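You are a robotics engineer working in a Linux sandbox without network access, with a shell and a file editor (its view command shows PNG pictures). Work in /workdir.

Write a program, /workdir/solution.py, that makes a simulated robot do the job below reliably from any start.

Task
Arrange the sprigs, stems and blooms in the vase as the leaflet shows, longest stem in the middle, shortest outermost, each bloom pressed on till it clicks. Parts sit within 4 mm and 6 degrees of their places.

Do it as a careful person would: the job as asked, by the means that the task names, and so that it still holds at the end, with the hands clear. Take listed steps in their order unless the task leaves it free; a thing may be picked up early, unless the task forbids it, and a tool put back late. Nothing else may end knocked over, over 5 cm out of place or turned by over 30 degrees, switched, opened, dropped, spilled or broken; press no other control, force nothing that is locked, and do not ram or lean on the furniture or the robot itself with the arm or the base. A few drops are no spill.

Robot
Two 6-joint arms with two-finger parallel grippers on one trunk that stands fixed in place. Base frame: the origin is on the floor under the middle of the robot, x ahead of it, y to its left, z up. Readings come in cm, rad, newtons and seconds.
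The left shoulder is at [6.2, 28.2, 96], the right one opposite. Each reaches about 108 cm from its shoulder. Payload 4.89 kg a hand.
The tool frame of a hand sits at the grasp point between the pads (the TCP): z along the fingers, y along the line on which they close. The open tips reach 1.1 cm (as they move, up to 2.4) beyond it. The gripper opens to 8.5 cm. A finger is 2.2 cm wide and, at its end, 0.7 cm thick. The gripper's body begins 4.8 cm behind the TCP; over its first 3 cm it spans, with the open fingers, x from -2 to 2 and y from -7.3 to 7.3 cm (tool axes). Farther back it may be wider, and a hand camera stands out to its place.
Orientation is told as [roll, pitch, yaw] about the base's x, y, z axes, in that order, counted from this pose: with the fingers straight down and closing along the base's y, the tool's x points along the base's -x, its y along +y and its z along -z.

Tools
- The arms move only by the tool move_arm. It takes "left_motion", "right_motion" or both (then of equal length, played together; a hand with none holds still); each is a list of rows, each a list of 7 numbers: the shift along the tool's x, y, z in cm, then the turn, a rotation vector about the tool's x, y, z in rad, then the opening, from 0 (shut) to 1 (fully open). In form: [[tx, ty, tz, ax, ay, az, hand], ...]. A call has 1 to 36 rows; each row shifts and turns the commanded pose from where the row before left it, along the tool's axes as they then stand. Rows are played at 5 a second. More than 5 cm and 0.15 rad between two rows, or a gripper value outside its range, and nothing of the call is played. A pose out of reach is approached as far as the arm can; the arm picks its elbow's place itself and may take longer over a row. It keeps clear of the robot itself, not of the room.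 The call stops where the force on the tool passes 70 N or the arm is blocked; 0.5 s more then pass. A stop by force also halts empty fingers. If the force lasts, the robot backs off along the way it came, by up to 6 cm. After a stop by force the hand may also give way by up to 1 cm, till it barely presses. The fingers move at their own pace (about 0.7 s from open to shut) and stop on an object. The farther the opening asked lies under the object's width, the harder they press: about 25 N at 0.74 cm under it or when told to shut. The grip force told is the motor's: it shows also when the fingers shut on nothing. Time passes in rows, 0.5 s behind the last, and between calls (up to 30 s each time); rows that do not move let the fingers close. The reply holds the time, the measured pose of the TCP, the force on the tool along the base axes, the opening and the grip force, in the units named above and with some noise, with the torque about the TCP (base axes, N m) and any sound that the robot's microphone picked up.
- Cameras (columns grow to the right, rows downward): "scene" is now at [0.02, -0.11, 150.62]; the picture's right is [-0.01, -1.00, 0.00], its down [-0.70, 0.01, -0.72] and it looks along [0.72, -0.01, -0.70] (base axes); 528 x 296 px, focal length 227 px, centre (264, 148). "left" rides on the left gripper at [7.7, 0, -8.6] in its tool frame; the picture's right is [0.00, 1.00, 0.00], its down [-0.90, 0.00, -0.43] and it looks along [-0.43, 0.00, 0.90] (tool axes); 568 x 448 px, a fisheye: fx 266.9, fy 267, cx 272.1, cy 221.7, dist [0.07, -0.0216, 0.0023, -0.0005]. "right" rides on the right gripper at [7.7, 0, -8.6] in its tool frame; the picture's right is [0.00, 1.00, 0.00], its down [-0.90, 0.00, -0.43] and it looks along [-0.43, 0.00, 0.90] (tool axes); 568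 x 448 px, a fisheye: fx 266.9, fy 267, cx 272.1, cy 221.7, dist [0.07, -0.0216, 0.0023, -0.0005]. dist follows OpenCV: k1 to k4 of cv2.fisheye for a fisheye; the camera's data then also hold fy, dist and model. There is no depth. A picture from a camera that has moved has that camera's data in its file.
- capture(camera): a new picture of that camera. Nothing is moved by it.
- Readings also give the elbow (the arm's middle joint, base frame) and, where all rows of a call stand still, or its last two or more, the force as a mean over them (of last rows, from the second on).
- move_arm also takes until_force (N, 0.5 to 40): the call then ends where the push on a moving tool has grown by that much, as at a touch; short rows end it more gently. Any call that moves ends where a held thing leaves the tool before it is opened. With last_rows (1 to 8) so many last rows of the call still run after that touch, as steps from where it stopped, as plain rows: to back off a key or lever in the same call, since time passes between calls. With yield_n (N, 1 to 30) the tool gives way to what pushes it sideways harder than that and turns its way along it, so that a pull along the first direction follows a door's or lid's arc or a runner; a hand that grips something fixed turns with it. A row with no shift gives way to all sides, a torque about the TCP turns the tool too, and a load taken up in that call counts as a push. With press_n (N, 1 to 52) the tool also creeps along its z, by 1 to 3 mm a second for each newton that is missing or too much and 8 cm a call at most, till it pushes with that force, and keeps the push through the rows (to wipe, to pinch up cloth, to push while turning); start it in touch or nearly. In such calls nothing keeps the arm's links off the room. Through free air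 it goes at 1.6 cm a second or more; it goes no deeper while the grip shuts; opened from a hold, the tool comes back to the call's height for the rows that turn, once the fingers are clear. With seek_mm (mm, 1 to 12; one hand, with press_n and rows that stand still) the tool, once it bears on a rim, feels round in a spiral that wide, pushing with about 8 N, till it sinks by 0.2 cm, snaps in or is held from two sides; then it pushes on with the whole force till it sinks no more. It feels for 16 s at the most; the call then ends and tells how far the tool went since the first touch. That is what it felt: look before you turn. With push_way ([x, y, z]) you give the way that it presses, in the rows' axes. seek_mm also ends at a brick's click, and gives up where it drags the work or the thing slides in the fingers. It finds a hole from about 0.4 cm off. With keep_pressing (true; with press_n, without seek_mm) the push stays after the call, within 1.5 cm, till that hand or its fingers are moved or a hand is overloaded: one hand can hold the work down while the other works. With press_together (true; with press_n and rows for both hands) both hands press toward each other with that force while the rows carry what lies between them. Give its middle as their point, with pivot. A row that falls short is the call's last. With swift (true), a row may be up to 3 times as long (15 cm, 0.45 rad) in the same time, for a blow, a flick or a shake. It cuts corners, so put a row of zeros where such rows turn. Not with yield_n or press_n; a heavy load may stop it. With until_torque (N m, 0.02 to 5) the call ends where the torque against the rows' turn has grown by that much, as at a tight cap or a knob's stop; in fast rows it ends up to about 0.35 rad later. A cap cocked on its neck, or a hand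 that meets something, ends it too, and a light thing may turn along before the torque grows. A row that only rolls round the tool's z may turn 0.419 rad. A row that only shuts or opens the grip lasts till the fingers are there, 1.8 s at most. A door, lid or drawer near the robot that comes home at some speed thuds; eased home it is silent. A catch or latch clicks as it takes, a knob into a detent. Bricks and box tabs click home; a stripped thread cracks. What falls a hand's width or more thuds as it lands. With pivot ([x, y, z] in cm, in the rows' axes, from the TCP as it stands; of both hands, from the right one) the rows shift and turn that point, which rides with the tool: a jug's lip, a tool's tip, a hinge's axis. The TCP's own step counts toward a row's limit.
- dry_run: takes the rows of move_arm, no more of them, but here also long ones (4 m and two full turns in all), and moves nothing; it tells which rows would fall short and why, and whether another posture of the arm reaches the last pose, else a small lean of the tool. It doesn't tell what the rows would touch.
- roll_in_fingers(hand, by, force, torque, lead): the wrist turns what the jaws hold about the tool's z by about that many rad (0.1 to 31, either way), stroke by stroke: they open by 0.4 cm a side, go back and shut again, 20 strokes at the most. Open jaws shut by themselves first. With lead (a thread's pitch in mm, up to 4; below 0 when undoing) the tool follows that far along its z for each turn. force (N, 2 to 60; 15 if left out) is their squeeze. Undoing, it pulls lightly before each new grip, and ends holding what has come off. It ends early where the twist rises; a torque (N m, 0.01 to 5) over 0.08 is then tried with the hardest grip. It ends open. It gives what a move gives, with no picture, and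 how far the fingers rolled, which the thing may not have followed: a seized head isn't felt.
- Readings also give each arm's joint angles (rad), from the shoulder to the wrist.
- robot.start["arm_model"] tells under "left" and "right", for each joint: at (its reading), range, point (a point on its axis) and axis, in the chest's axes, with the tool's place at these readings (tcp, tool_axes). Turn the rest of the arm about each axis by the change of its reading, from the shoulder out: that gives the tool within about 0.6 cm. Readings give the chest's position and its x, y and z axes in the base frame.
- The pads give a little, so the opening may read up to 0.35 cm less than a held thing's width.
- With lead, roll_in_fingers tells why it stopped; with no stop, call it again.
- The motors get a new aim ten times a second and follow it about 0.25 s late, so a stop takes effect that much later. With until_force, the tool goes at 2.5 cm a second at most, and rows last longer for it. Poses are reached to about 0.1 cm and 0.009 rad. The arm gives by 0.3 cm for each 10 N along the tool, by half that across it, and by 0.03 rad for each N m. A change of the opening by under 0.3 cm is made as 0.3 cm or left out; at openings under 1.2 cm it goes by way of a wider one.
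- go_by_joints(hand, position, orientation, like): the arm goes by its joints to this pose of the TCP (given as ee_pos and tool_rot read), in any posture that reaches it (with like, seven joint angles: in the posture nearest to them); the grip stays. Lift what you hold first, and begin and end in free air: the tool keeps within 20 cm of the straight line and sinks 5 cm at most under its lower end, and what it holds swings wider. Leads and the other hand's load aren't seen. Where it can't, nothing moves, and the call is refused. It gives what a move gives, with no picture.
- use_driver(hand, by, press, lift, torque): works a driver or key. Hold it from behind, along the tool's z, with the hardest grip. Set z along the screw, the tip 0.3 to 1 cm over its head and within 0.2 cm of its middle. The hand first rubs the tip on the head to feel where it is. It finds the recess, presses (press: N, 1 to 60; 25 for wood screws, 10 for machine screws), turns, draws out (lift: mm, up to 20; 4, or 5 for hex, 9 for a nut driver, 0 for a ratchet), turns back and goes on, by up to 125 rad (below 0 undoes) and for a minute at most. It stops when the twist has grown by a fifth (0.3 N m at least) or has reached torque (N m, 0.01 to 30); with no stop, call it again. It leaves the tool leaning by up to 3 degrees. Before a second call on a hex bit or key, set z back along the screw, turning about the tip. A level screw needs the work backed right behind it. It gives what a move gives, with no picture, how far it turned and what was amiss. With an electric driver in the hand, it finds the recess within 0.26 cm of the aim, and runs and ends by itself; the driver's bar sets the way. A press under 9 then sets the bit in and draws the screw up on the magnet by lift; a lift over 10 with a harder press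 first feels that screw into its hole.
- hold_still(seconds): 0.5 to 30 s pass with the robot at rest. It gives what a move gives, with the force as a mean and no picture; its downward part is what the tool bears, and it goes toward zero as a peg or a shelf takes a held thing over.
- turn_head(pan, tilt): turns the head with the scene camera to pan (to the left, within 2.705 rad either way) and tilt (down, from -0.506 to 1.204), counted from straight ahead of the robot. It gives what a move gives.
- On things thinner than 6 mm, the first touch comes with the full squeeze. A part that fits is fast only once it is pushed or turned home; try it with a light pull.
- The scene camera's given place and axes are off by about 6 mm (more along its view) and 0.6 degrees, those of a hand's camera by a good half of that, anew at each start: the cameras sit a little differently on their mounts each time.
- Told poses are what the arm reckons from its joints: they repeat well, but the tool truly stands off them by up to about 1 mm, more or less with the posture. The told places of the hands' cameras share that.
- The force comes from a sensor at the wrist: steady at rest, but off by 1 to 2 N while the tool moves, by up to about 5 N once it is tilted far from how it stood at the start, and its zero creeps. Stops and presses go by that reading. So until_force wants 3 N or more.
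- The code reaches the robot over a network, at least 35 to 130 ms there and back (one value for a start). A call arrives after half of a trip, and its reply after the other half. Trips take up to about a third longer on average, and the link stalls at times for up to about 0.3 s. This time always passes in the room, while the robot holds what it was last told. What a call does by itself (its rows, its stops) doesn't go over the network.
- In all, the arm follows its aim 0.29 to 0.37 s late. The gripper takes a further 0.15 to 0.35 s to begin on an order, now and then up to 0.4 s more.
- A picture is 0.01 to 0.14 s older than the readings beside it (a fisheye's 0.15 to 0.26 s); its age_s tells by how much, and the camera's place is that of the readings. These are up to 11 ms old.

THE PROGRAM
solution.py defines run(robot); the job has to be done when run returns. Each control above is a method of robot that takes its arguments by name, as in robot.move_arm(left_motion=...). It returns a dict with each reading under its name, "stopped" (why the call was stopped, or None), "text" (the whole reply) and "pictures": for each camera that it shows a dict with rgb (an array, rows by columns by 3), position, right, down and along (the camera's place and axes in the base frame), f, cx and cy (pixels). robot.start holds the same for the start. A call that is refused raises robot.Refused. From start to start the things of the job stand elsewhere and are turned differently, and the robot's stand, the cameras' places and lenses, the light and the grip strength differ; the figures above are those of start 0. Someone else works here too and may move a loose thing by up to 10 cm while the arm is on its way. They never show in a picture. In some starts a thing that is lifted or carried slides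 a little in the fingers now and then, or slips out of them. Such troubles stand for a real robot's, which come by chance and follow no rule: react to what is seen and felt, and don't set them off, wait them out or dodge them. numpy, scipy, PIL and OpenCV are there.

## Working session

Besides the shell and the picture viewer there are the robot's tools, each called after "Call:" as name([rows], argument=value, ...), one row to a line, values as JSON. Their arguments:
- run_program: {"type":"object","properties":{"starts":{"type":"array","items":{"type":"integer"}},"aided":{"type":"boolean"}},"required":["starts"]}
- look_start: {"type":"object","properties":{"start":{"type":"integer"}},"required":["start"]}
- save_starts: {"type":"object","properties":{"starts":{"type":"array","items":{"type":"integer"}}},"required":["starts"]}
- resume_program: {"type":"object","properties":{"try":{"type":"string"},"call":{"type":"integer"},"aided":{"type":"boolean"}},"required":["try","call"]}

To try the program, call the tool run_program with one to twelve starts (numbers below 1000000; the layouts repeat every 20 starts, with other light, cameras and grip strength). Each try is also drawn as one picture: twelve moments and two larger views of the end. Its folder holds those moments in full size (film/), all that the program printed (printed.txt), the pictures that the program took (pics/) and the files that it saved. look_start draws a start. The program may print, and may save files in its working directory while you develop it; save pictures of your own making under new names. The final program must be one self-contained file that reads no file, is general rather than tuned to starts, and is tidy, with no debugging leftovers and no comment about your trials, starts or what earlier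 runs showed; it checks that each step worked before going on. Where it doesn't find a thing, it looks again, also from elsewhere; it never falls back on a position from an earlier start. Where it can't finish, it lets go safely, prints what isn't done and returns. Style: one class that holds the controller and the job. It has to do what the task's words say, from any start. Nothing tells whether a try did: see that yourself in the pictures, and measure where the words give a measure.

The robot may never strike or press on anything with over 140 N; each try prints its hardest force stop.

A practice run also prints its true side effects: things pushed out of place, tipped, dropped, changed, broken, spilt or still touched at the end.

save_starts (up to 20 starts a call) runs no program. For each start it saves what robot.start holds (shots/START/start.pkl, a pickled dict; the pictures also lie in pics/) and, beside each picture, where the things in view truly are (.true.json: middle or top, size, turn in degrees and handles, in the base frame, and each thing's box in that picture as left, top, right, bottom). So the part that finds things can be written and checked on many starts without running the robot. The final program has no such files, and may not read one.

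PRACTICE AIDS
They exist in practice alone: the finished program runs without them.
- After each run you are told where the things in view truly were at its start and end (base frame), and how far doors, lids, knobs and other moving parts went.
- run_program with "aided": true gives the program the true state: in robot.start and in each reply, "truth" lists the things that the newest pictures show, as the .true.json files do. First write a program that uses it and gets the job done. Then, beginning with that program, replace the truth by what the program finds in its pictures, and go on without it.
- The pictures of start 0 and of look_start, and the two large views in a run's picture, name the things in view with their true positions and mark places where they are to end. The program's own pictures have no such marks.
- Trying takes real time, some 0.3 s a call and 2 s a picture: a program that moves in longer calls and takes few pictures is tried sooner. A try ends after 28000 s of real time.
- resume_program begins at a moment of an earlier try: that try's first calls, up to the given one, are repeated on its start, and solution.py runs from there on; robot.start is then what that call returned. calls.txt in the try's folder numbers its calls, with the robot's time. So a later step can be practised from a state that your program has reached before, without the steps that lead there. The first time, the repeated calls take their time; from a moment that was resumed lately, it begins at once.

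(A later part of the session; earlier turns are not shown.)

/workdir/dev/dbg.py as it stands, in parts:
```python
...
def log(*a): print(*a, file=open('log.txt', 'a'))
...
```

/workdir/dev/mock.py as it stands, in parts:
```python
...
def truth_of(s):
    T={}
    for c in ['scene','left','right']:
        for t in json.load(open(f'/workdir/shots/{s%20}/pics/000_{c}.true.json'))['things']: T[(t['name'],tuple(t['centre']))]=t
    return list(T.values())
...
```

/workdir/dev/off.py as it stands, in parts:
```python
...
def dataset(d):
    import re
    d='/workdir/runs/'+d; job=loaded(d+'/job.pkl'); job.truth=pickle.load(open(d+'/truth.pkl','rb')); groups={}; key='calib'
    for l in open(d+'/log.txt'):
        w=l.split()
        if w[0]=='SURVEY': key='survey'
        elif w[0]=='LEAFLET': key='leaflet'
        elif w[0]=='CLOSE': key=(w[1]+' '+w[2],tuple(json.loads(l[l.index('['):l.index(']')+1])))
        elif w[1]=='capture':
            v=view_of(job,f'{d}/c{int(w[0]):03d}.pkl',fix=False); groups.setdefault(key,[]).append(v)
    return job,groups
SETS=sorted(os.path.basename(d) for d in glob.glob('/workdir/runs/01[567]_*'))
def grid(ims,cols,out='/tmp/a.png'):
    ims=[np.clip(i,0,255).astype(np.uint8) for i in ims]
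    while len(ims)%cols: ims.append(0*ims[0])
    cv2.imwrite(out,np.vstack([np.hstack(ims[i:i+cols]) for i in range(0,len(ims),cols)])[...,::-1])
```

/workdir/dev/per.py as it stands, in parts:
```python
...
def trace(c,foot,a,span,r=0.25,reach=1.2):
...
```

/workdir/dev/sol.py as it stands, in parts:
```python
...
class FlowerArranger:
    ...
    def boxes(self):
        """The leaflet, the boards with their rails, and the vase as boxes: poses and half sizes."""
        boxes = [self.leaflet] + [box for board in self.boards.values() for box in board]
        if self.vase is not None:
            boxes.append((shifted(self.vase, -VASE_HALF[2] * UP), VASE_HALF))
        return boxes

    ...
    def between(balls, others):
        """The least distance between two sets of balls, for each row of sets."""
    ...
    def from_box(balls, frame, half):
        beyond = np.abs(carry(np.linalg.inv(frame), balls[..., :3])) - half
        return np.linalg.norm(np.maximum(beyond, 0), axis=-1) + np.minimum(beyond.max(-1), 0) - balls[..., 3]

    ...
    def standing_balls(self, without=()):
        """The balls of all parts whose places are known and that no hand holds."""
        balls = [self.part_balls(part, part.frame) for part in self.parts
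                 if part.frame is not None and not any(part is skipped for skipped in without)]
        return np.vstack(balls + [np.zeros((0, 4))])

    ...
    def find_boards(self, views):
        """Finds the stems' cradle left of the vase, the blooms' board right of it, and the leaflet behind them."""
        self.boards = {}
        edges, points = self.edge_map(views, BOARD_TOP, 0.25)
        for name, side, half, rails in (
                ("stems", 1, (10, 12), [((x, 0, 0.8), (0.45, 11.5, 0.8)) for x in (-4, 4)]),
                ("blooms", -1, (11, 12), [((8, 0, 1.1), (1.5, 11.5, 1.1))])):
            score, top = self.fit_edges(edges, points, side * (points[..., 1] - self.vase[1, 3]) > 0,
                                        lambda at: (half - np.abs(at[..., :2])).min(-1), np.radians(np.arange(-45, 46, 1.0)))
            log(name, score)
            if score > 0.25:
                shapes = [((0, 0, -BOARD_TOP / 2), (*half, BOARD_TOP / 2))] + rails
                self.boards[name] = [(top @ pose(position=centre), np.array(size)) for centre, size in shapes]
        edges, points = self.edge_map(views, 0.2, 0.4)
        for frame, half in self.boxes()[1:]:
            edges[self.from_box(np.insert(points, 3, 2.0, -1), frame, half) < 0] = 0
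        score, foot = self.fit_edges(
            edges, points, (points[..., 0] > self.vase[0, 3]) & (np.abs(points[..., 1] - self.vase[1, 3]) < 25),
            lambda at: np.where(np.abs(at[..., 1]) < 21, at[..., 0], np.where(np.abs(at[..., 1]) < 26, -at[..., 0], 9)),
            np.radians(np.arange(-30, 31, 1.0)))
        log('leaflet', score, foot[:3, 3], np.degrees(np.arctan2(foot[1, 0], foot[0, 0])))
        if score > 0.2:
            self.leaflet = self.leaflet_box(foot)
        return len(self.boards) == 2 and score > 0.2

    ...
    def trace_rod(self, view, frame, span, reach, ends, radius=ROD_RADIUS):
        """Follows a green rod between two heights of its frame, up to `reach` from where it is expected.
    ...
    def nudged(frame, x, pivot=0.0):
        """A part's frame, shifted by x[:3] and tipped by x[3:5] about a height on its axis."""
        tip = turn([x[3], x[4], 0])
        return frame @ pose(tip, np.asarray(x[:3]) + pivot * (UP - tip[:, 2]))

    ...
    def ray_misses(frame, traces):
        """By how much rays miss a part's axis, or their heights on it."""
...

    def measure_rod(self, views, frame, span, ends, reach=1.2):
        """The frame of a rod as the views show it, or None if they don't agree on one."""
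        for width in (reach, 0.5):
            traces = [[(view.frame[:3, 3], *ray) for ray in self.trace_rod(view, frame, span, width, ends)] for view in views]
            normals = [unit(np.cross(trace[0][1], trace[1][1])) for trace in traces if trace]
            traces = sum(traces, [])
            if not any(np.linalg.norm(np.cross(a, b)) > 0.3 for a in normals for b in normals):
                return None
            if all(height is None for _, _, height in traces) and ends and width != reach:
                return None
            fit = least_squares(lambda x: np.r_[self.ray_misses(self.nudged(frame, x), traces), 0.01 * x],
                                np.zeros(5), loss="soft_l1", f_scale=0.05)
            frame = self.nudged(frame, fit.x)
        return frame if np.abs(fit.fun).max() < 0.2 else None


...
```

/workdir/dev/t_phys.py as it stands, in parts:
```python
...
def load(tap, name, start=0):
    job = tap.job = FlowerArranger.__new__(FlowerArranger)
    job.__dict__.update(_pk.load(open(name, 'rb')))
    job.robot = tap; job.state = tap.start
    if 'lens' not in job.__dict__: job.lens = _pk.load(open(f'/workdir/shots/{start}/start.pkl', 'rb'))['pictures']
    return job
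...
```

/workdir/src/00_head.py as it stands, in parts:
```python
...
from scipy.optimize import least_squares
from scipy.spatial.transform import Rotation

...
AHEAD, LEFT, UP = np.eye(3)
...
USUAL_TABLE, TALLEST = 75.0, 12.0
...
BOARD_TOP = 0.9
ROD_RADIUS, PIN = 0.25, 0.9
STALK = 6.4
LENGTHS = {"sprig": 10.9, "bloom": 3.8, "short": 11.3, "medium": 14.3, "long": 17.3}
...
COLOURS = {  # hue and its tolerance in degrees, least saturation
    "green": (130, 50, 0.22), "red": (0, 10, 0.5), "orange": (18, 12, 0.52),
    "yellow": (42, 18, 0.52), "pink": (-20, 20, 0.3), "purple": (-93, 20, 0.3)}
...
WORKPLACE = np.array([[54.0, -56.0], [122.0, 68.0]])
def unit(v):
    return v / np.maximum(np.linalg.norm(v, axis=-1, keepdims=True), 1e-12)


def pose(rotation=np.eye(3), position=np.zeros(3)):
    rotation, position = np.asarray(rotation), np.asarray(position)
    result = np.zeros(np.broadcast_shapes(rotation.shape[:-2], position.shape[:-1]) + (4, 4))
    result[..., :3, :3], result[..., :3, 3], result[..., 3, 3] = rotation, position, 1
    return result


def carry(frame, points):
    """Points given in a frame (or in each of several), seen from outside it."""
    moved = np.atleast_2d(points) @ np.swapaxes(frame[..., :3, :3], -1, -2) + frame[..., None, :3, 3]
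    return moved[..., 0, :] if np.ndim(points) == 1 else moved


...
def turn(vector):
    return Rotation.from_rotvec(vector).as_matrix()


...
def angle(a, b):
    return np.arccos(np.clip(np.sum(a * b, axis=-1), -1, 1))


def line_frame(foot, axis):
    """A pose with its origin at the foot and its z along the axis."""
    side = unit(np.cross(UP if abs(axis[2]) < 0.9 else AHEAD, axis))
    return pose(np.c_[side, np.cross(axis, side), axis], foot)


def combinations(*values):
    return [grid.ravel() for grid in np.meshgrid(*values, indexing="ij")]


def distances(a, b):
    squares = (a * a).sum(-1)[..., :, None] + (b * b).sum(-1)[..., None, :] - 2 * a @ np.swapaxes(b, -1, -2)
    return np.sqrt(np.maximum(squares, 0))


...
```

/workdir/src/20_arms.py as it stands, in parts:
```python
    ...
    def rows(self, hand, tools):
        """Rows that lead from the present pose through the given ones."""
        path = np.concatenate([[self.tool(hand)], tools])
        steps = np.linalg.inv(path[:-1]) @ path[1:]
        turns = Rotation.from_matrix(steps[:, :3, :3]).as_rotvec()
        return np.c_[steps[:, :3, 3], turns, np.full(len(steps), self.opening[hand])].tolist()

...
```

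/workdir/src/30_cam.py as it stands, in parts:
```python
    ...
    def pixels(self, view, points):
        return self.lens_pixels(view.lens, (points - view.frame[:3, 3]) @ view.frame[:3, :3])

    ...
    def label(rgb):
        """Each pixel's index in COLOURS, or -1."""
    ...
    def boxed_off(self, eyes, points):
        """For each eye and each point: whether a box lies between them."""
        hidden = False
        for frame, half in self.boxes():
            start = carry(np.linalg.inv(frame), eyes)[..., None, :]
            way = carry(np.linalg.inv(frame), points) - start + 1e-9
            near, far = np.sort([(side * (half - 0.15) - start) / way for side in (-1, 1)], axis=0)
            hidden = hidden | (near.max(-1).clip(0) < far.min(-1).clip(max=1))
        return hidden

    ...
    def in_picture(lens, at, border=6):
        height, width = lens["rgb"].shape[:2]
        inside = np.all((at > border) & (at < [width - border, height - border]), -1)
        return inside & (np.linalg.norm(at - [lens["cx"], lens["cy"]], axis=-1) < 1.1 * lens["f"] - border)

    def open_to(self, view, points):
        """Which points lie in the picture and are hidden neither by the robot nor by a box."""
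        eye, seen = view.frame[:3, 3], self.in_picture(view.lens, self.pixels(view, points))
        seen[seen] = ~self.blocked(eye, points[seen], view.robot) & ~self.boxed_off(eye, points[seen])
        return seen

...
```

View /tmp/a.png

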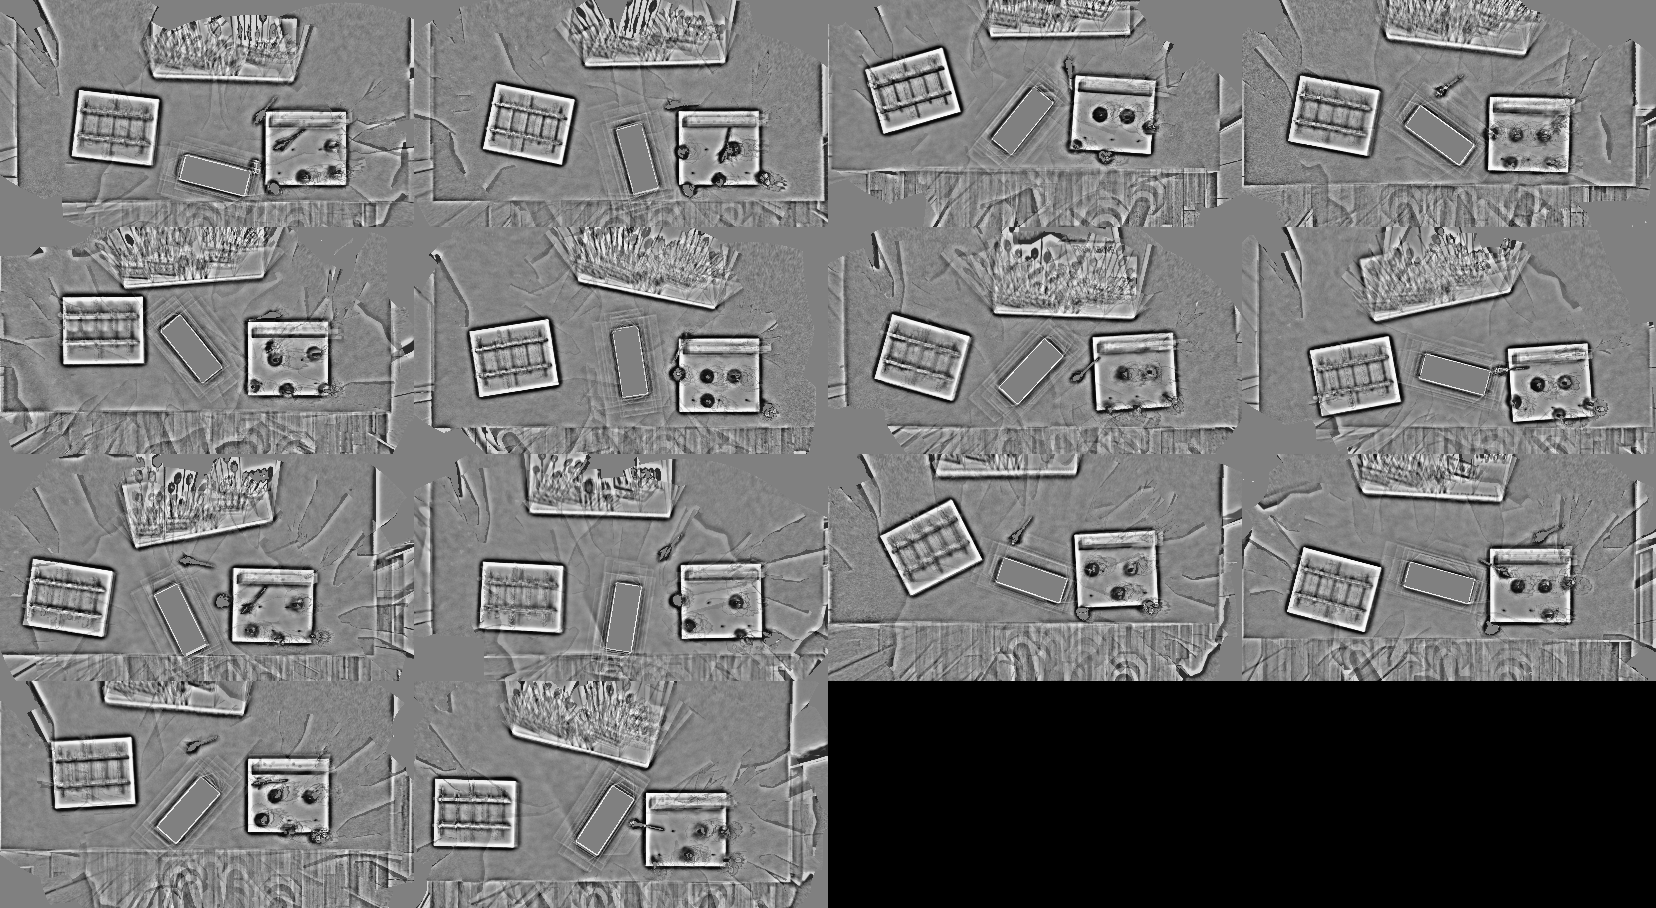

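```bash
cd /workdir; python3 - <<'E'
def sub(f,a,b,c=1):
    s=open(f).read(); assert a in s,(f,a); open(f,'w').write(s.replace(a,b,c))
sub('src/30_cam.py','''        hidden = False
        for frame, half in self.boxes():''','''        hidden = np.zeros(eyes.shape[:-1] + points.shape[:-1], bool)
        for frame, half in self.boxes()[1:]:''')
sub('src/30_cam.py','whether a box lies between them','whether a board or the vase lies between them')
sub('src/45_boards.py',"            log(name, score)\n","")
sub('src/45_boards.py',"        log('leaflet', score, foot[:3, 3], np.degrees(np.arctan2(foot[1, 0], foot[0, 0])))\n","")
sub('dev/off.py',"groups={}; key='calib'","""groups={}; key='calib'
    import mock
    for t in mock.truth_of(int(d.split('start')[-1])):
        if not any(u['name']==t['name'] and np.linalg.norm(np.subtract(u['centre'],t['centre']))<1 for u in job.truth): job.truth.append(t)""")
E
cat > src/55_parts.py <<'E'
    # ---------------------------------------------------------------- finding loose parts

    @staticmethod
    def silhouette(view, colour):
        """How many pixels each pixel lies outside the patches of a colour; inside them, below zero."""
        if colour not in view.outside:
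            mask = view.labels == list(COLOURS).index(colour)
            if colour != "green":
                patches, _ = ndimage.label(ndimage.binary_fill_holes(view.labels > 0))
                shares = np.bincount(patches.ravel(), mask.ravel()) / np.bincount(patches.ravel())
                mask = ndimage.binary_fill_holes(ndimage.binary_opening(mask, iterations=1))
                mask = (mask & (shares[patches] > 0.12)) | (shares[patches] > 0.6)
            view.outside[colour] = np.where(mask, 0.5 - cv2.distanceTransform(np.uint8(mask), cv2.DIST_L2, 5),
                                            cv2.distanceTransform(np.uint8(~mask), cv2.DIST_L2, 5).clip(max=999) - 0.5)
        return view.outside[colour]

    def beyond(self, view, colour, points):
        """How far points lie outside a colour's patches in a view, in cm; NaN where the view can't tell."""
        at = self.pixels(view, points)
        far = np.linalg.norm(points - view.frame[:3, 3], axis=-1)
        gaps = ndimage.map_coordinates(self.silhouette(view, colour), at.T[::-1], order=1) * far / view.lens["f"]
        behind = (ndimage.map_coordinates(view.labels, at.T[::-1], order=0) > 0) & (gaps > 0)
        return np.where(self.in_picture(view.lens, at) & (far < 50) & ~behind, gaps, np.nan)

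    def hull(self, views, colour, points, slack):
        """Those points that nearly all views show in a colour, and how deep in its patches they lie."""
        gaps = np.array([self.beyond(view, colour, points) for view in views])
        likely = ((gaps < slack).sum(0) >= 2) & (self.from_box(np.insert(points, 3, 0.5, -1), *self.leaflet) > 0)
        points, gaps = points[likely], gaps[:, likely]
        for view, row in zip(views, gaps):
            row[~self.open_to(view, points)] = np.nan
        hits, misses = gaps < slack, gaps >= slack
        eyes = np.array([view.frame[:3, 3] for view in views])
        spread = 1 - np.linalg.norm((unit(eyes[:, None] - points) * hits[..., None]).sum(0), axis=1) / hits.sum(0).clip(1)
        keep = (hits.sum(0) >= 3) & (3 * misses.sum(0) <= hits.sum(0)) & (spread > 0.02)
        return points[keep], -np.where(hits, gaps, 0).sum(0)[keep] / (hits | misses).sum(0)[keep]

    def coarse_grid(self):
        spans = (*WORKPLACE.T, (self.table + 0.45, self.table + TALLEST))
        return np.transpose(combinations(*[np.arange(*span, 0.9) for span in spans]))

    def spot_bloom(self, views, colour):
        """The frame of a loose bloom, or None."""
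        points, depth = self.hull(views, colour, self.coarse_grid(), 0.0)
        if not len(points) or depth.max() < 0.7:
            return None
        near = np.linalg.norm(points - points[depth.argmax()], axis=1) < 2
        middle = np.average(points[near], 0, depth[near] ** 2)
        return self.measure_bloom(views, colour, line_frame(middle - 2.6 * UP, UP), any_way=True)

    def spot_rods(self, views):
        """The loose sprigs and stems, each as its name and frame. A stem's ends are not yet told apart."""
        points, _ = self.hull(views, "green", self.coarse_grid(), 0.8)
        points = (points[:, None] + np.transpose(combinations(*[(-0.3, 0, 0.3)] * 3))).reshape(-1, 3)
        points = points[self.between(np.insert(points, 3, 0.5, -1)[:, None], self.standing_balls()) > 0]
        points, depth = self.hull(views, "green", points, 0.05)
        marks, rods = np.arange(-18, 18, 0.3), []
        while len(points) > 25:
            cloud = cKDTree(points)
            a, b = points[self.random.choice(len(points), (2, 40000), p=(depth + 0.06) / (depth + 0.06).sum())]
            apart = np.flatnonzero(np.abs(np.linalg.norm(a - b, axis=1) - 5.5) < 2.5)[:2500]
            if not len(apart):
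                break
            lines = a[apart, None] + marks[:, None] * unit(b - a)[apart, None]
            off = cloud.query(lines, distance_upper_bound=0.45)[0]
            runs, _ = ndimage.label(ndimage.binary_closing(off < 0.45, np.ones((1, 5))), [[0, 0, 0], [1, 1, 1], [0, 0, 0]])
            runs = runs == runs[:, len(marks) // 2, None]
            best = (runs * np.maximum(0.7 - off, 0)).sum(1).argmax()
            line = lines[best, runs[best]]
            length = np.linalg.norm(line[-1] - line[0])
            if length < 6:
                break
            along = (points - line[0]) @ unit(line[-1] - line[0])
            aside = distances(points, line).min(1)
            girths = [np.sort(np.r_[np.zeros(8), depth[(aside < 1) & half]])[-8] for half in (along < length / 2, along > length / 2)]
            if girths[0] > girths[1]:
                line, along = line[::-1], length - along
            leafy = max(girths) > 0.3 and max(girths) > 1.4 * min(girths)
            rod = self.fit_rod(views, line, leafy)
            log('rod', line[0], line[-1], round(length, 1), np.array(girths), leafy, rod is not None and rod[0])
            rods += [rod] if rod else []
            rest = aside > np.where(leafy & (along > length - 5), 2.4, 1.1)
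            points, depth = points[rest], depth[rest]
        return rods

    def fit_rod(self, views, line, leafy):
        """The name and the frame of the sprig or stem that lies along a line of points, or None."""
        foot, axis, length = line[0], unit(line[-1] - line[0]), np.linalg.norm(line[-1] - line[0])
        if leafy:
            if axis[2] > 0.9:
                foot = foot + axis * (self.table + BOARD_TOP - foot[2]) / axis[2]
            frame = self.measure_rod(views, line_frame(foot + 0.3 * axis, axis), "sprig")
            return None if frame is None else ("sprig", frame)
        name = min(("short", "medium", "long"), key=lambda name: abs(LENGTHS[name] - length))
        frame = self.measure_rod(views, line_frame(foot + (length - LENGTHS[name] + PIN) / 2 * axis, axis), name)
        return None if frame is None or abs(LENGTHS[name] - length) > 1.5 else (name, frame)

E
sed -i 's/^from scipy.spatial.transform import Rotation/from scipy.spatial import cKDTree\nfrom scipy.spatial.transform import Rotation/' src/00_head.py
python3 - <<'E'
s=open('/workdir/src/50_rod.py').read()
i=s.index('    def measure_rod(')
s=s[:i]+'''    def measure_rod(self, views, frame, name, reach=1.2, end=None):
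        """The frame of a sprig or stem as the views show it, or None if they don't agree on one.

        `end` names a height, its foot's or its green top's, that has to be seen.
        """
        top = STALK if name == "sprig" else LENGTHS[name] - PIN
        ends = [(0.0, 1)] + [(top, -1)] * (name != "sprig")
        for width in (reach, 0.5):
            traces = [[(view.frame[:3, 3], *ray) for ray in self.trace_rod(view, frame, (0.3, top - 0.2), width, ends)]
                      for view in views if np.linalg.norm(view.frame[:3, 3] - frame[:3, 3]) < 50]
            normals = [unit(np.cross(trace[0][1], trace[1][1])) for trace in traces if trace]
            traces = sum(traces, [])
            if not any(np.linalg.norm(np.cross(a, b)) > 0.3 for a in normals for b in normals):
                return None
            fit = least_squares(lambda x: np.r_[self.ray_misses(self.nudged(frame, x), traces), 0.01 * x],
                                np.zeros(5), loss="soft_l1", f_scale=0.05)
            frame = self.nudged(frame, fit.x)
        agreed = np.abs(fit.fun[:-5]) < 0.2
        seen = end is None or any(height == end for (_, _, height), good in zip(traces, agreed) if good)
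        return frame if seen and agreed.mean() > 0.85 else None

'''
open('/workdir/src/50_rod.py','w').write(s)
E
cat >> dev/off.py <<'E'
def true_frame(t):
    c=np.array(t['centre'],float); R=turn(np.radians(t['yaw'])*UP); n=t['name']
    L=LENGTHS['sprig' if 'sprig' in n else 'bloom' if 'bloom' in n else n.split()[0]]
    return c,L,t['tilt']
E
cat > /tmp/s4.py <<'E'
import sys; sys.path.insert(0,'/workdir/dev')
from off import *
import sol
sol.log=lambda *a: print('      ',*a) if len(sys.argv)>2 else None
for d in SETS:
    if len(sys.argv)>1 and sys.argv[1] not in d: continue
    job,g=dataset(d); vs=g['calib']+g['survey']
    f=f'/tmp/b_{d}.pkl'
    if not os.path.exists(f): job.find_boards(vs); pickle.dump((job.boards,job.leaflet),open(f,'wb'))
    job.boards,job.leaflet=pickle.load(open(f,'rb')); t0=time.time()
    rods=job.spot_rods(vs); out=[]
    for n,F in rods:
        c=carry(F,UP*(LENGTHS[n] if n=='sprig' else LENGTHS[n]-PIN)/2)
        t=min((t for t in job.truth if n in t['name']),key=lambda t:np.linalg.norm(c-t['centre']))
        e=np.array(t['centre'])-c; al=e@F[:3,2]
        out.append(f"{n[:3]} {np.linalg.norm(e-al*F[:3,2]):.2f}/{al:+.2f}/{np.degrees(angle(F[:3,2],UP))-t['tilt']:+.0f}")
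    print(d,len(rods),round(time.time()-t0,1),' | '.join(sorted(out)))
E
python3 /tmp/s4.py start2 v
```

```text
       rod [91.47 32.8  76.23] [75.05 34.44 76.23] 16.5 [0.17 0.16] False long
       rod [77.43 43.16 76.23] [91.18 41.91 76.23] 13.8 [0.2  0.18] False medium
       rod [89.07 24.   76.23] [75.32 25.15 76.23] 13.8 [0.17 0.16] False medium
       rod [ 93.78 -15.26  74.13] [84.66 -8.42 74.13] 11.4 [0.82 0.2 ] True sprig
       rod [77.41 29.48 76.23] [88.18 28.65 76.23] 10.8 [0.16 0.16] False short
       rod [ 82.38 -22.7   75.33] [ 76.98 -13.7   75.33] 10.5 [0.14 0.57] True sprig
       rod [78.63 38.53 76.23] [89.07 37.37 76.23] 10.5 [0.18 0.17] False short
       rod [ 91.36 -13.55  75.1 ] [84.09 -7.95 77.9 ] 9.6 [0.11 0.46] True sprig
       rod [78.61 41.64 81.33] [86.37 40.93 81.33] 7.8 [0.04 0.08] False False
015_start20 8 3.8 lon 0.15/-0.42/+0 | med 0.11/-0.44/+0 | med 0.16/+0.44/-0 | sho 0.12/+0.42/-0 | sho 0.13/+0.50/-0 | spr 0.45/+0.03/-1 | spr 0.45/-2.99/-0 | spr 0.46/-0.01/-0
       rod [92.   31.94 76.57] [76.21 35.53 76.57] 16.2 [0.13 0.13] False long
       rod [79.59 43.88 76.27] [93.12 41.18 76.27] 13.8 [0.18 0.18] False medium
       rod [89.24 23.71 76.27] [76.   26.36 76.27] 13.5 [0.14 0.12] False medium
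       rod [ 90.9  -18.2   74.17] [90.9  -7.4  74.17] 10.8 [0.23 0.76] True sprig
       rod [90.51 37.11 76.57] [80.15 38.84 76.57] 10.5 [0.16 0.15] False short
       rod [ 83.32 -26.79  74.96] [ 73.39 -23.07  77.03] 10.8 [0.61 0.15] True sprig
       rod [ 85.2  -31.7   77.77] [ 85.2  -31.7   85.87] 8.1 [0.53 0.24] True sprig
       rod [90.44 38.19 79.57] [81.35 40.14 79.57] 9.3 [0.07 0.07] False False
       rod [87.53 28.49 76.27] [78.41 30.32 76.27] 9.3 [0.12 0.12] False False
       rod [ 90.52 -16.06  75.15] [88.92 -7.66 76.75] 8.7 [0.12 0.46] True sprig
       rod [79.9  38.84 81.07] [87.23 37.27 81.07] 7.5 [0.05 0.04] False False
015_start25 8 3.4 lon 0.06/-0.44/-0 | med 0.06/+0.44/+0 | med 0.10/-0.45/+0 | sho 0.08/-0.46/+0 | spr 0.27/-0.37/-0 | spr 0.27/-2.53/-2 | spr 0.39/-0.14/-0 | spr 0.45/-0.14/-1
       rod [86.36 40.41 76.25] [102.55  44.9   76.25] 16.8 [0.16 0.13] False long
       rod [93.6  -5.   74.15] [105.    -5.    74.15] 11.4 [0.72 0.24] True sprig
       rod [103.35  35.71  76.55] [90.37 32.01 76.55] 13.5 [0.16 0.16] False medium
       rod [ 94.8  -26.3   76.85] [ 94.8  -26.3   85.85] 9.0 [0.76 0.26] True sprig
       rod [ 94.8  -18.2   76.85] [ 94.8  -18.2   85.55] 8.7 [0.11 0.6 ] True sprig
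       rod [87.92 45.23 76.55] [98.29 48.26 76.55] 10.8 [0.12 0.18] False short
       rod [90.53 36.65 76.25] [100.87  39.75  76.25] 10.8 [0.13 0.14] False short
       rod [96.63 -4.84 75.24] [103.5   -3.13  76.53] 7.2 [0.27 0.44] True sprig
       rod [98.65 53.2  76.19] [92.44 50.99 76.63] 6.6 [0.13 0.13] False False
016_start21 8 2.8 lon 0.05/+0.46/+0 | med 0.06/-0.48/-0 | sho 0.03/+0.56/+0 | sho 0.05/+0.53/+0 | spr 0.31/-2.72/+1 | spr 0.33/-0.02/+1 | spr 0.43/-0.28/-0 | spr 0.45/-0.35/+0
       rod [95.07 39.05 76.46] [78.59 42.34 76.46] 16.8 [0.2  0.21] False long
       rod [78.66 32.94 76.16] [91.98 30.72 76.16] 13.5 [0.17 0.17] False medium
       rod [81.98 50.58 76.46] [95.28 48.26 76.46] 13.5 [0.21 0.22] False medium
       rod [ 93.56 -26.    78.47] [ 82.89 -26.    76.79] 10.8 [0.27 0.53] True sprig
       rod [100.02   1.24  74.36] [93.36 10.12 74.36] 11.1 [0.54 0.24] True sprig
       rod [82.58 46.01 76.46] [92.91 44.13 76.46] 10.5 [0.19 0.21] False short
       rod [81.07 36.89 76.46] [91.13 35.21 76.46] 10.2 [0.17 0.17] False short
       rod [ 88.8  -18.2   77.06] [ 88.8  -18.2   85.76] 8.7 [0.19 0.62] True sprig
       rod [82.59 44.87 78.26] [90.85 43.36 78.26] 8.4 [0.14 0.13] False False
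       rod [89.63 45.13 80.82] [82.51 46.08 81.3 ] 7.2 [0.09 0.06] False False
016_start22 8 2.9 lon 0.10/-0.21/+0 | med 0.04/+0.25/-0 | med 0.13/+0.25/-0 | sho 0.10/+0.30/-0 | sho 0.16/+0.22/+0 | spr 0.28/-0.05/+0 | spr 0.41/+0.10/-0 | spr 0.45/-0.18/+1
       rod [99.   37.   76.54] [82.2  37.   76.54] 16.8 [0.2  0.22] False long
       rod [97.5  28.   76.54] [83.7  28.   76.54] 13.8 [0.19 0.2 ] False medium
       rod [97.2  45.7  76.84] [83.4  45.7  76.84] 13.8 [0.23 0.25] False medium
       rod [96.   32.5  76.54] [85.2  32.5  76.54] 10.8 [0.22 0.19] False short
       rod [97.5  46.6  76.12] [83.71 46.6  75.57] 13.8 [0.11 0.14] False medium
       rod [95.7  41.5  76.54] [85.2  41.5  76.54] 10.5 [0.24 0.2 ] False short
       rod [93.76 -5.29 74.14] [ 96.85 -16.89  74.14] 12.0 [0.74 0.26] True sprig
       rod [94.5  37.9  75.64] [82.5  37.9  75.64] 12.0 [0.12 0.1 ] False short
       rod [ 93.16 -17.41  78.18] [ 84.33 -11.52  76.22] 10.8 [0.19 0.59] True sprig
       rod [ 90.3  -26.6   76.84] [ 90.3  -26.6   85.24] 8.4 [0.16 0.49] True sprig
       rod [94.8  33.4  75.64] [87.9  33.4  75.64] 6.9 [0.14 0.1 ] False False
       rod [94.1  -6.81 75.19] [ 94.87 -15.71  76.35] 9.0 [0.16 0.46] True sprig
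016_start23 11 4.1 lon 0.14/-0.43/-0 | med 0.14/-0.43/+0 | med 0.14/-0.45/+1 | med 0.15/-0.44/+1 | sho 0.14/-0.38/+0 | sho 0.14/-0.48/+0 | sho 4.36/-3.50/-0 | spr 0.32/-0.35/+0 | spr 0.34/-0.17/+0 | spr 0.38/-1.69/-1 | spr 0.40/-0.03/+1
       rod [74.23 36.76 76.26] [90.55 39.21 76.26] 16.5 [0.15 0.14] False long
       rod [87.52 47.69 76.26] [74.11 46.09 76.26] 13.5 [0.21 0.21] False medium
       rod [90.54 30.39 76.26] [77.17 28.48 76.26] 13.5 [0.16 0.17] False medium
       rod [86.94 43.39 76.56] [76.29 41.61 76.56] 10.8 [0.16 0.17] False short
       rod [ 85.2  -31.7   76.86] [ 85.2  -31.7   85.56] 8.7 [0.71 0.41] True sprig
       rod [ 81.02 -10.05  74.11] [ 90.87 -13.19  77.24] 10.8 [0.66 0.24] True sprig
       rod [ 84.9  -23.6   77.16] [ 84.9  -23.6   85.86] 8.7 [0.52 0.14] True sprig
       rod [77.77 32.91 76.26] [88.12 34.64 76.26] 10.5 [0.13 0.15] False short
       rod [75.95 40.82 81.06] [84.85 42.18 81.06] 9.0 [0.05 0.06] False False
       rod [85.8  34.94 80.76] [79.55 34.11 80.76] 6.3 [0.   0.05] False False
016_start26 8 2.6 lon 0.11/+0.44/+0 | med 0.07/-0.45/-0 | med 0.13/-0.43/-0 | sho 0.15/+0.47/+0 | sho 0.16/-0.46/-0 | spr 0.25/-0.15/-0 | spr 0.38/-0.28/-0 | spr 0.39/-0.36/-1
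       rod [89.85 38.1  76.56] [74.49 42.2  76.56] 15.9 [0.18 0.16] False long
       rod [91.74 46.78 76.26] [78.49 50.64 76.26] 13.8 [0.19 0.22] False medium
       rod [86.52 29.34 76.56] [73.53 33.05 76.56] 13.5 [0.18 0.17] False medium
       rod [ 82.68 -13.19  75.06] [75.84 -4.83 75.06] 10.8 [0.3  0.72] True sprig
       rod [ 86.7  -31.7   76.86] [ 86.7  -31.7   85.86] 9.0 [0.79 0.31] True sprig
       rod [78.63 45.87 76.56] [88.97 42.77 76.56] 10.8 [0.18 0.18] False short
       rod [ 85.8  -23.6   77.46] [ 85.8  -23.6   85.86] 8.4 [0.29 0.63] True sprig
       rod [86.07 34.16 76.56] [76.3  37.09 76.56] 10.2 [0.18 0.15] False short
       rod [87.28 43.44 75.36] [80.93 45.25 75.36] 6.6 [0.   0.04] False False
016_start27 8 3.8 lon 0.16/-0.48/-0 | med 0.10/-0.44/+0 | med 0.10/-0.47/+1 | sho 0.10/-0.50/+0 | sho 0.25/+0.50/+1 | spr 0.36/-0.10/-0 | spr 0.39/-0.29/-0 | spr 0.46/-0.37/+1
       rod [85.03 35.52 76.23] [68.81 32.48 76.23] 16.5 [0.15 0.13] False long
       rod [71.85 24.05 76.23] [85.18 26.18 76.23] 13.5 [0.16 0.15] False medium
       rod [ 79.5  -17.9   75.03] [79.5  -7.4  75.03] 10.5 [0.14 0.78] True sprig
       rod [70.3  41.91 76.53] [82.11 43.99 76.53] 12.0 [0.17 0.17] False short
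       rod [ 83.4  -32.    76.83] [ 83.4  -32.    85.83] 9.0 [0.75 0.22] True sprig
       rod [82.71 30.34 76.53] [72.63 28.79 76.53] 10.2 [0.14 0.13] False short
       rod [81.19 39.48 76.23] [70.84 37.76 76.23] 10.5 [0.12 0.12] False short
       rod [ 82.5  -23.9   78.33] [ 82.5  -23.9   85.83] 7.5 [0.53 0.32] True sprig
016_start29 8 3.3 lon 0.04/-0.32/-0 | med 0.12/+0.33/+0 | sho 0.06/-0.34/-0 | sho 0.10/-0.35/+0 | sho 4.37/-1.17/-0 | spr 0.26/-0.19/-0 | spr 0.31/-0.32/-1 | spr 0.32/-0.24/+0
```

```bash
cd /workdir; python3 - <<'E'
s=open('/workdir/src/55_parts.py').read()
i=s.index('    def spot_rods(')
s=s[:i]+'''    def spot_rods(self, views):
        """The loose sprigs and stems, each as its name and frame. A stem's ends are not yet told apart."""
        points, _ = self.hull(views, "green", self.coarse_grid(), 0.8)
        points = (points[:, None] + np.transpose(combinations(*[(-0.3, 0, 0.3)] * 3))).reshape(-1, 3)
        points = points[self.between(np.insert(points, 3, 0.5, -1)[:, None], self.standing_balls()) > 0]
        points, depth = self.hull(views, "green", points, 0.05)
        marks, rods, taken = np.arange(-18, 18, 0.3), [], np.zeros((1, 3))
        while len(points) > 25:
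            merit = np.minimum(depth, 0.25) + 0.1
            a, b = points[self.random.choice(len(points), (2, 40000), p=merit / merit.sum())]
            apart = np.flatnonzero(np.abs(np.linalg.norm(a - b, axis=1) - 5.5) < 2.5)[:2500]
            if not len(apart):
                break
            lines = a[apart, None] + marks[:, None] * unit(b - a)[apart, None]
            off, nearest = cKDTree(points).query(lines, distance_upper_bound=0.45)
            runs = self.middle_runs(off < 0.45, 5)
            best = (runs * np.r_[merit, 0][nearest] * np.maximum(0.9 - off, 0)).sum(1).argmax()
            line = lines[best, runs[best]]
            if len(line) < 18:
                break
            rod = self.fit_rod(views, line)
            rest = distances(points, line).min(1) > 0.8
            if rod:
                heights = np.arange(0, LENGTHS[rod[0]] - PIN, 0.3)
                axis = carry(rod[1], np.outer(heights, UP))
                if np.median(distances(axis, taken).min(1)) > 1:
                    rods.append(rod)
                    taken = np.vstack([taken, axis])
                    rest &= (distances(points, axis) > np.where((heights > 7.5) & (rod[0] == "sprig"), 2.4, 1.2)).all(1)
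            log('rod', line[0], line[-1], len(line) * .3, rod and rod[0], len(rods))
            points, depth = points[rest], depth[rest]
        return rods

    @staticmethod
    def middle_runs(rows, bridge):
        """Of each row of truth values, the run through its middle, with short breaks bridged."""
        runs, _ = ndimage.label(ndimage.binary_closing(rows, np.ones((1, bridge))), [[0, 0, 0], [1, 1, 1], [0, 0, 0]])
        return (runs > 0) & (runs == runs[:, rows.shape[1] // 2, None])

    def fit_rod(self, views, line):
        """The name and the frame of the sprig or stem that lies about a line of points, or None."""
        rough, half = line_frame(line.mean(0), unit(line[-1] - line[0])), np.linalg.norm(line[-1] - line[0]) / 2
        frame = self.align_rod(views, rough, (-half, half), [])
        frame = rough if frame is None else frame
        marks = np.arange(-15, 15, 0.1)
        points, depth = self.hull(views, "green", carry(frame, np.outer(marks, UP)), 0.0)
        girth = np.zeros(len(marks))
        girth[np.rint(((points - frame[:3, 3]) @ frame[:3, 2] - marks[0]) / 0.1).astype(int)] = depth + 1e-3
        run = self.middle_runs(girth[None] > 0, 25)[0]
        marks, girth = marks[run], girth[run]
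        if len(marks) < 60:
            return None
        log('   ', frame is rough, marks[[0, -1]], girth[::5])
        if np.sort(girth)[-10] < 0.33:
            name = min(("short", "medium", "long"), key=lambda name: abs(LENGTHS[name] - PIN - np.ptp(marks)))
            green = LENGTHS[name] - PIN
            fits = frame is not rough and abs(np.ptp(marks) - green) < 0.9
            return (name, frame @ pose(position=(marks.mean() - green / 2) * UP)) if fits else None
        steep = abs(frame[2, 2]) > 0.9
        way = np.sign(frame[2, 2] if steep else girth @ (marks - marks.mean()))
        foot, axis = carry(frame, marks[0 if way > 0 else -1] * UP), way * frame[:3, 2]
        if steep:
            foot = foot + axis * (self.table + BOARD_TOP - foot[2]) / axis[2]
        return "sprig", line_frame(foot, axis)

'''
open('/workdir/src/55_parts.py','w').write(s)
s=open('/workdir/src/50_rod.py').read()
i=s.index('    def measure_rod(')
s=s[:i]+'''    def align_rod(self, views, frame, span, ends, needed=None, reach=1.2):
        """A rod's frame as the views show it, or None if they don't agree on one or miss the end that is needed."""
        for width in (reach, 0.5):
            traces = [[(view.frame[:3, 3], *ray) for ray in self.trace_rod(view, frame, span, width, ends)]
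                      for view in views if np.linalg.norm(view.frame[:3, 3] - frame[:3, 3]) < 50]
            normals = [unit(np.cross(trace[0][1], trace[1][1])) for trace in traces if trace]
            traces = sum(traces, [])
            if not any(np.linalg.norm(np.cross(a, b)) > 0.3 for a in normals for b in normals):
                return None
            fit = least_squares(lambda x: np.r_[self.ray_misses(self.nudged(frame, x), traces), 0.01 * x],
                                np.zeros(5), loss="soft_l1", f_scale=0.05)
            frame = self.nudged(frame, fit.x)
        agreed = np.abs(fit.fun[:-5]) < 0.2
        seen = needed is None or any(height == needed for (_, _, height), good in zip(traces, agreed) if good)
        return frame if seen and agreed.mean() > 0.85 else None

    def measure_rod(self, views, frame, name, needed=None):
        """The frame of a sprig or stem that is near a given one, or None."""
        top = STALK if name == "sprig" else LENGTHS[name] - PIN
        return self.align_rod(views, frame, (0.3, top - 0.2), [(0.0, 1)] + [(top, -1)] * (name != "sprig"), needed)

'''
open('/workdir/src/50_rod.py','w').write(s)
E
python3 /tmp/s4.py start; python3 /tmp/s4.py start23 v
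```

```text
015_start20 7 3.2 lon 0.15/-0.38/+0 | med 0.12/-0.46/+0 | med 0.17/-0.45/-0 | sho 0.13/-0.39/+0 | sho 0.19/-0.49/+0 | spr 0.43/-1.04/+4 | spr 0.49/-0.58/+2
015_start25 8 3.8 lon 0.07/+0.48/+0 | med 0.01/+0.38/+0 | med 0.07/-0.45/+0 | sho 0.06/-0.49/-0 | sho 0.10/+0.45/-0 | spr 0.26/-0.06/-0 | spr 0.26/-0.16/-2 | spr 0.52/-0.16/-2
016_start21 7 3.8 lon 0.04/-0.50/+0 | med 0.06/+0.48/+0 | sho 0.02/-0.69/-0 | sho 0.07/-0.66/-0 | spr 0.32/-0.05/+1 | spr 0.35/+0.08/+9 | spr 0.43/+0.04/-0
016_start22 8 5.3 lon 0.11/+0.17/-0 | med 0.08/+0.29/-0 | med 0.14/+0.23/-0 | sho 0.11/-0.31/-0 | sho 0.16/+0.20/-0 | spr 0.34/-0.07/-1 | spr 0.38/+0.12/-0 | spr 0.49/+0.13/+4
016_start23 8 4.5 lon 0.11/-0.40/-0 | med 0.12/+0.45/+0 | med 0.12/-0.45/+0 | sho 0.11/-0.50/+0 | sho 0.12/+0.35/+0 | spr 0.31/-0.03/+1 | spr 0.37/-0.33/+1 | spr 0.43/-0.02/+1
016_start26 8 2.7 lon 0.11/-0.33/-0 | med 0.08/+0.45/+0 | med 0.13/-0.47/-0 | sho 0.15/+0.54/-0 | sho 0.16/+0.43/+0 | spr 0.27/-0.11/+0 | spr 0.39/-0.05/-1 | spr 0.47/+0.04/+4
016_start27 8 4.6 lon 0.19/-0.52/-0 | med 0.10/+0.40/+0 | med 0.12/+0.46/-1 | sho 0.10/-0.47/+0 | sho 0.23/+0.43/+1 | spr 0.37/+0.03/-0 | spr 0.40/-0.21/+0 | spr 0.44/-0.06/-2
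016_start29 7 4.7 lon 0.07/+0.37/+0 | med 0.11/+0.31/+0 | sho 0.10/+0.39/+0 | sho 0.12/+0.41/-0 | spr 0.31/+0.08/+1 | spr 0.31/-0.28/+1 | spr 0.41/-0.04/+1
016_start30 8 2.7 lon 0.08/-0.45/+0 | med 0.06/+0.46/-0 | med 0.08/+0.46/-0 | sho 0.12/+0.50/-0 | sho 0.14/+0.54/-0 | spr 0.30/-0.20/-0 | spr 0.39/-0.16/+0 | spr 1.26/-0.83/+28
016_start33 7 4.1 lon 0.09/+0.16/-0 | med 0.12/-0.10/+0 | med 0.14/+0.20/-0 | sho 0.09/-0.35/+0 | sho 0.11/+0.01/-0 | spr 0.33/+0.08/+0 | spr 0.81/-0.24/+6
016_start35 9 2.3 lon 0.06/-0.35/+0 | med 0.01/-0.34/+1 | med 0.09/-0.48/+0 | sho 0.04/+0.37/-0 | sho 0.05/+0.53/-0 | spr 0.32/-0.18/-0 | spr 0.64/-0.01/-1 | spr 0.64/-0.07/-1 | spr 3.13/-0.89/+50
016_start36 8 3.0 lon 0.14/+0.32/+0 | med 0.09/+0.27/+0 | med 0.14/+0.32/+0 | sho 0.12/-0.32/-0 | sho 0.12/-0.34/-0 | spr 0.24/-0.23/+1 | spr 0.42/-0.03/+4 | spr 0.57/-0.99/-7
016_start37 7 2.6 lon 0.02/-0.19/-0 | med 0.04/+0.46/+0 | med 0.08/-0.44/+0 | sho 0.02/-0.34/-0 | spr 0.23/-0.48/-3 | spr 0.27/-1.17/+2 | spr 0.48/-0.04/-1
016_start39 8 4.3 lon 0.07/-0.35/+0 | med 0.07/-0.40/-0 | med 0.08/+0.35/-0 | sho 0.06/-0.35/-0 | sho 0.08/+0.30/-0 | spr 0.33/-0.13/+1 | spr 0.52/-0.04/-3 | spr 2.44/-3.19/+38
           False [-8.2  8.2] [0.05 0.19 0.2  0.22 0.22 0.21 0.22 0.16 0.13 0.18 0.23 0.21 0.23 0.24 0.22 0.21 0.21 0.23 0.24 0.25 0.26 0.27 0.25 0.13 0.18 0.24 0.24 0.22 0.21 0.23 0.23 0.22 0.2 ]
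       rod [99.   37.3  76.24] [82.2  37.3  76.24] 17.099999999999998 long 1
           False [-6.7  6.7] [0.07 0.24 0.25 0.26 0.15 0.1  0.18 0.24 0.25 0.25 0.24 0.25 0.25 0.25 0.27 0.27 0.29 0.3  0.33 0.24 0.16 0.19 0.24 0.24 0.25 0.24 0.23]
       rod [97.5  46.   76.54] [83.4  46.   76.54] 14.399999999999999 medium 2
           False [-4.5  5.8] [0.23 0.46 0.7  0.83 0.8  0.74 0.67 0.55 0.38 0.28 0.26 0.28 0.27 0.28 0.26 0.27 0.28 0.25 0.26 0.25 0.22]
       rod [ 96.75 -16.98  74.44] [93.72 -5.37 74.44] 12.299999999999999 sprig 3
           False [-6.6  6.7] [0.06 0.21 0.22 0.23 0.24 0.23 0.19 0.17 0.25 0.26 0.25 0.23 0.22 0.22 0.21 0.21 0.22 0.21 0.21 0.22 0.22 0.2  0.16 0.18 0.19 0.18 0.16]
       rod [83.7  28.   76.54] [97.5  28.   76.54] 14.1 medium 4
           False [-5.2  5.1] [0.1  0.15 0.11 0.2  0.23 0.22 0.21 0.21 0.21 0.22 0.24 0.24 0.26 0.25 0.28 0.32 0.24 0.15 0.17 0.23 0.21]
       rod [95.7  41.5  76.54] [85.2  41.5  76.54] 10.799999999999999 short 5
           False [-5.1  5.2] [0.1  0.24 0.24 0.15 0.18 0.28 0.26 0.26 0.26 0.23 0.24 0.23 0.22 0.21 0.22 0.24 0.22 0.21 0.19 0.13 0.18]
       rod [85.2  32.5  76.54] [96.   32.5  76.54] 11.1 short 6
           False [-4.8  5.1] [0.12 0.29 0.53 0.65 0.49 0.45 0.53 0.43 0.27 0.22 0.17 0.17 0.18 0.18 0.17 0.17 0.2  0.23 0.23 0.22]
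       rod [ 84.16 -11.82  75.44] [ 93.12 -16.94  78.64] 11.1 sprig 7
           False [-4.   4.1] [0.05 0.11 0.12 0.16 0.18 0.17 0.16 0.13 0.1  0.14 0.3  0.29 0.23 0.37 0.47 0.51 0.27]
       rod [ 90.3  -26.6   76.84] [ 90.3  -26.6   85.24] 8.7 sprig 8
016_start23 8 3.6 lon 0.11/-0.40/-0 | med 0.12/+0.45/+0 | med 0.12/-0.45/+0 | sho 0.11/-0.50/+0 | sho 0.12/+0.35/+0 | spr 0.31/-0.03/+1 | spr 0.37/-0.33/+1 | spr 0.43/-0.02/+1
```

```bash
cd /workdir; cat > /tmp/s5.py <<'E'
import sys; sys.path.insert(0,'/workdir/dev')
from off import *
import sol
sol.log=lambda *a: None
ims=[]
for d in SETS:
    if d[-2:] not in sys.argv[1:]: continue
    job,g=dataset(d); vs=g['calib']+g['survey']
    job.boards,job.leaflet=pickle.load(open(f'/tmp/b_{d}.pkl','rb'))
    rods=job.spot_rods(vs)
    for v in g['survey'][:3]:
        im=np.clip(v.rgb*1.3,0,255).astype(np.uint8).copy()
        for n,F in rods:
            p=job.pixels(v,carry(F,np.outer([0,6.4,10.9],UP))).astype(int)
            cv2.polylines(im,[p],False,(255,0,255),1); cv2.circle(im,tuple(p[0].tolist()),3,(0,255,255),1)
        ims.append(im[:360])
grid(ims,3)
E
python3 /tmp/s5.py 20 30 33 39
```

```text
(no output)
```

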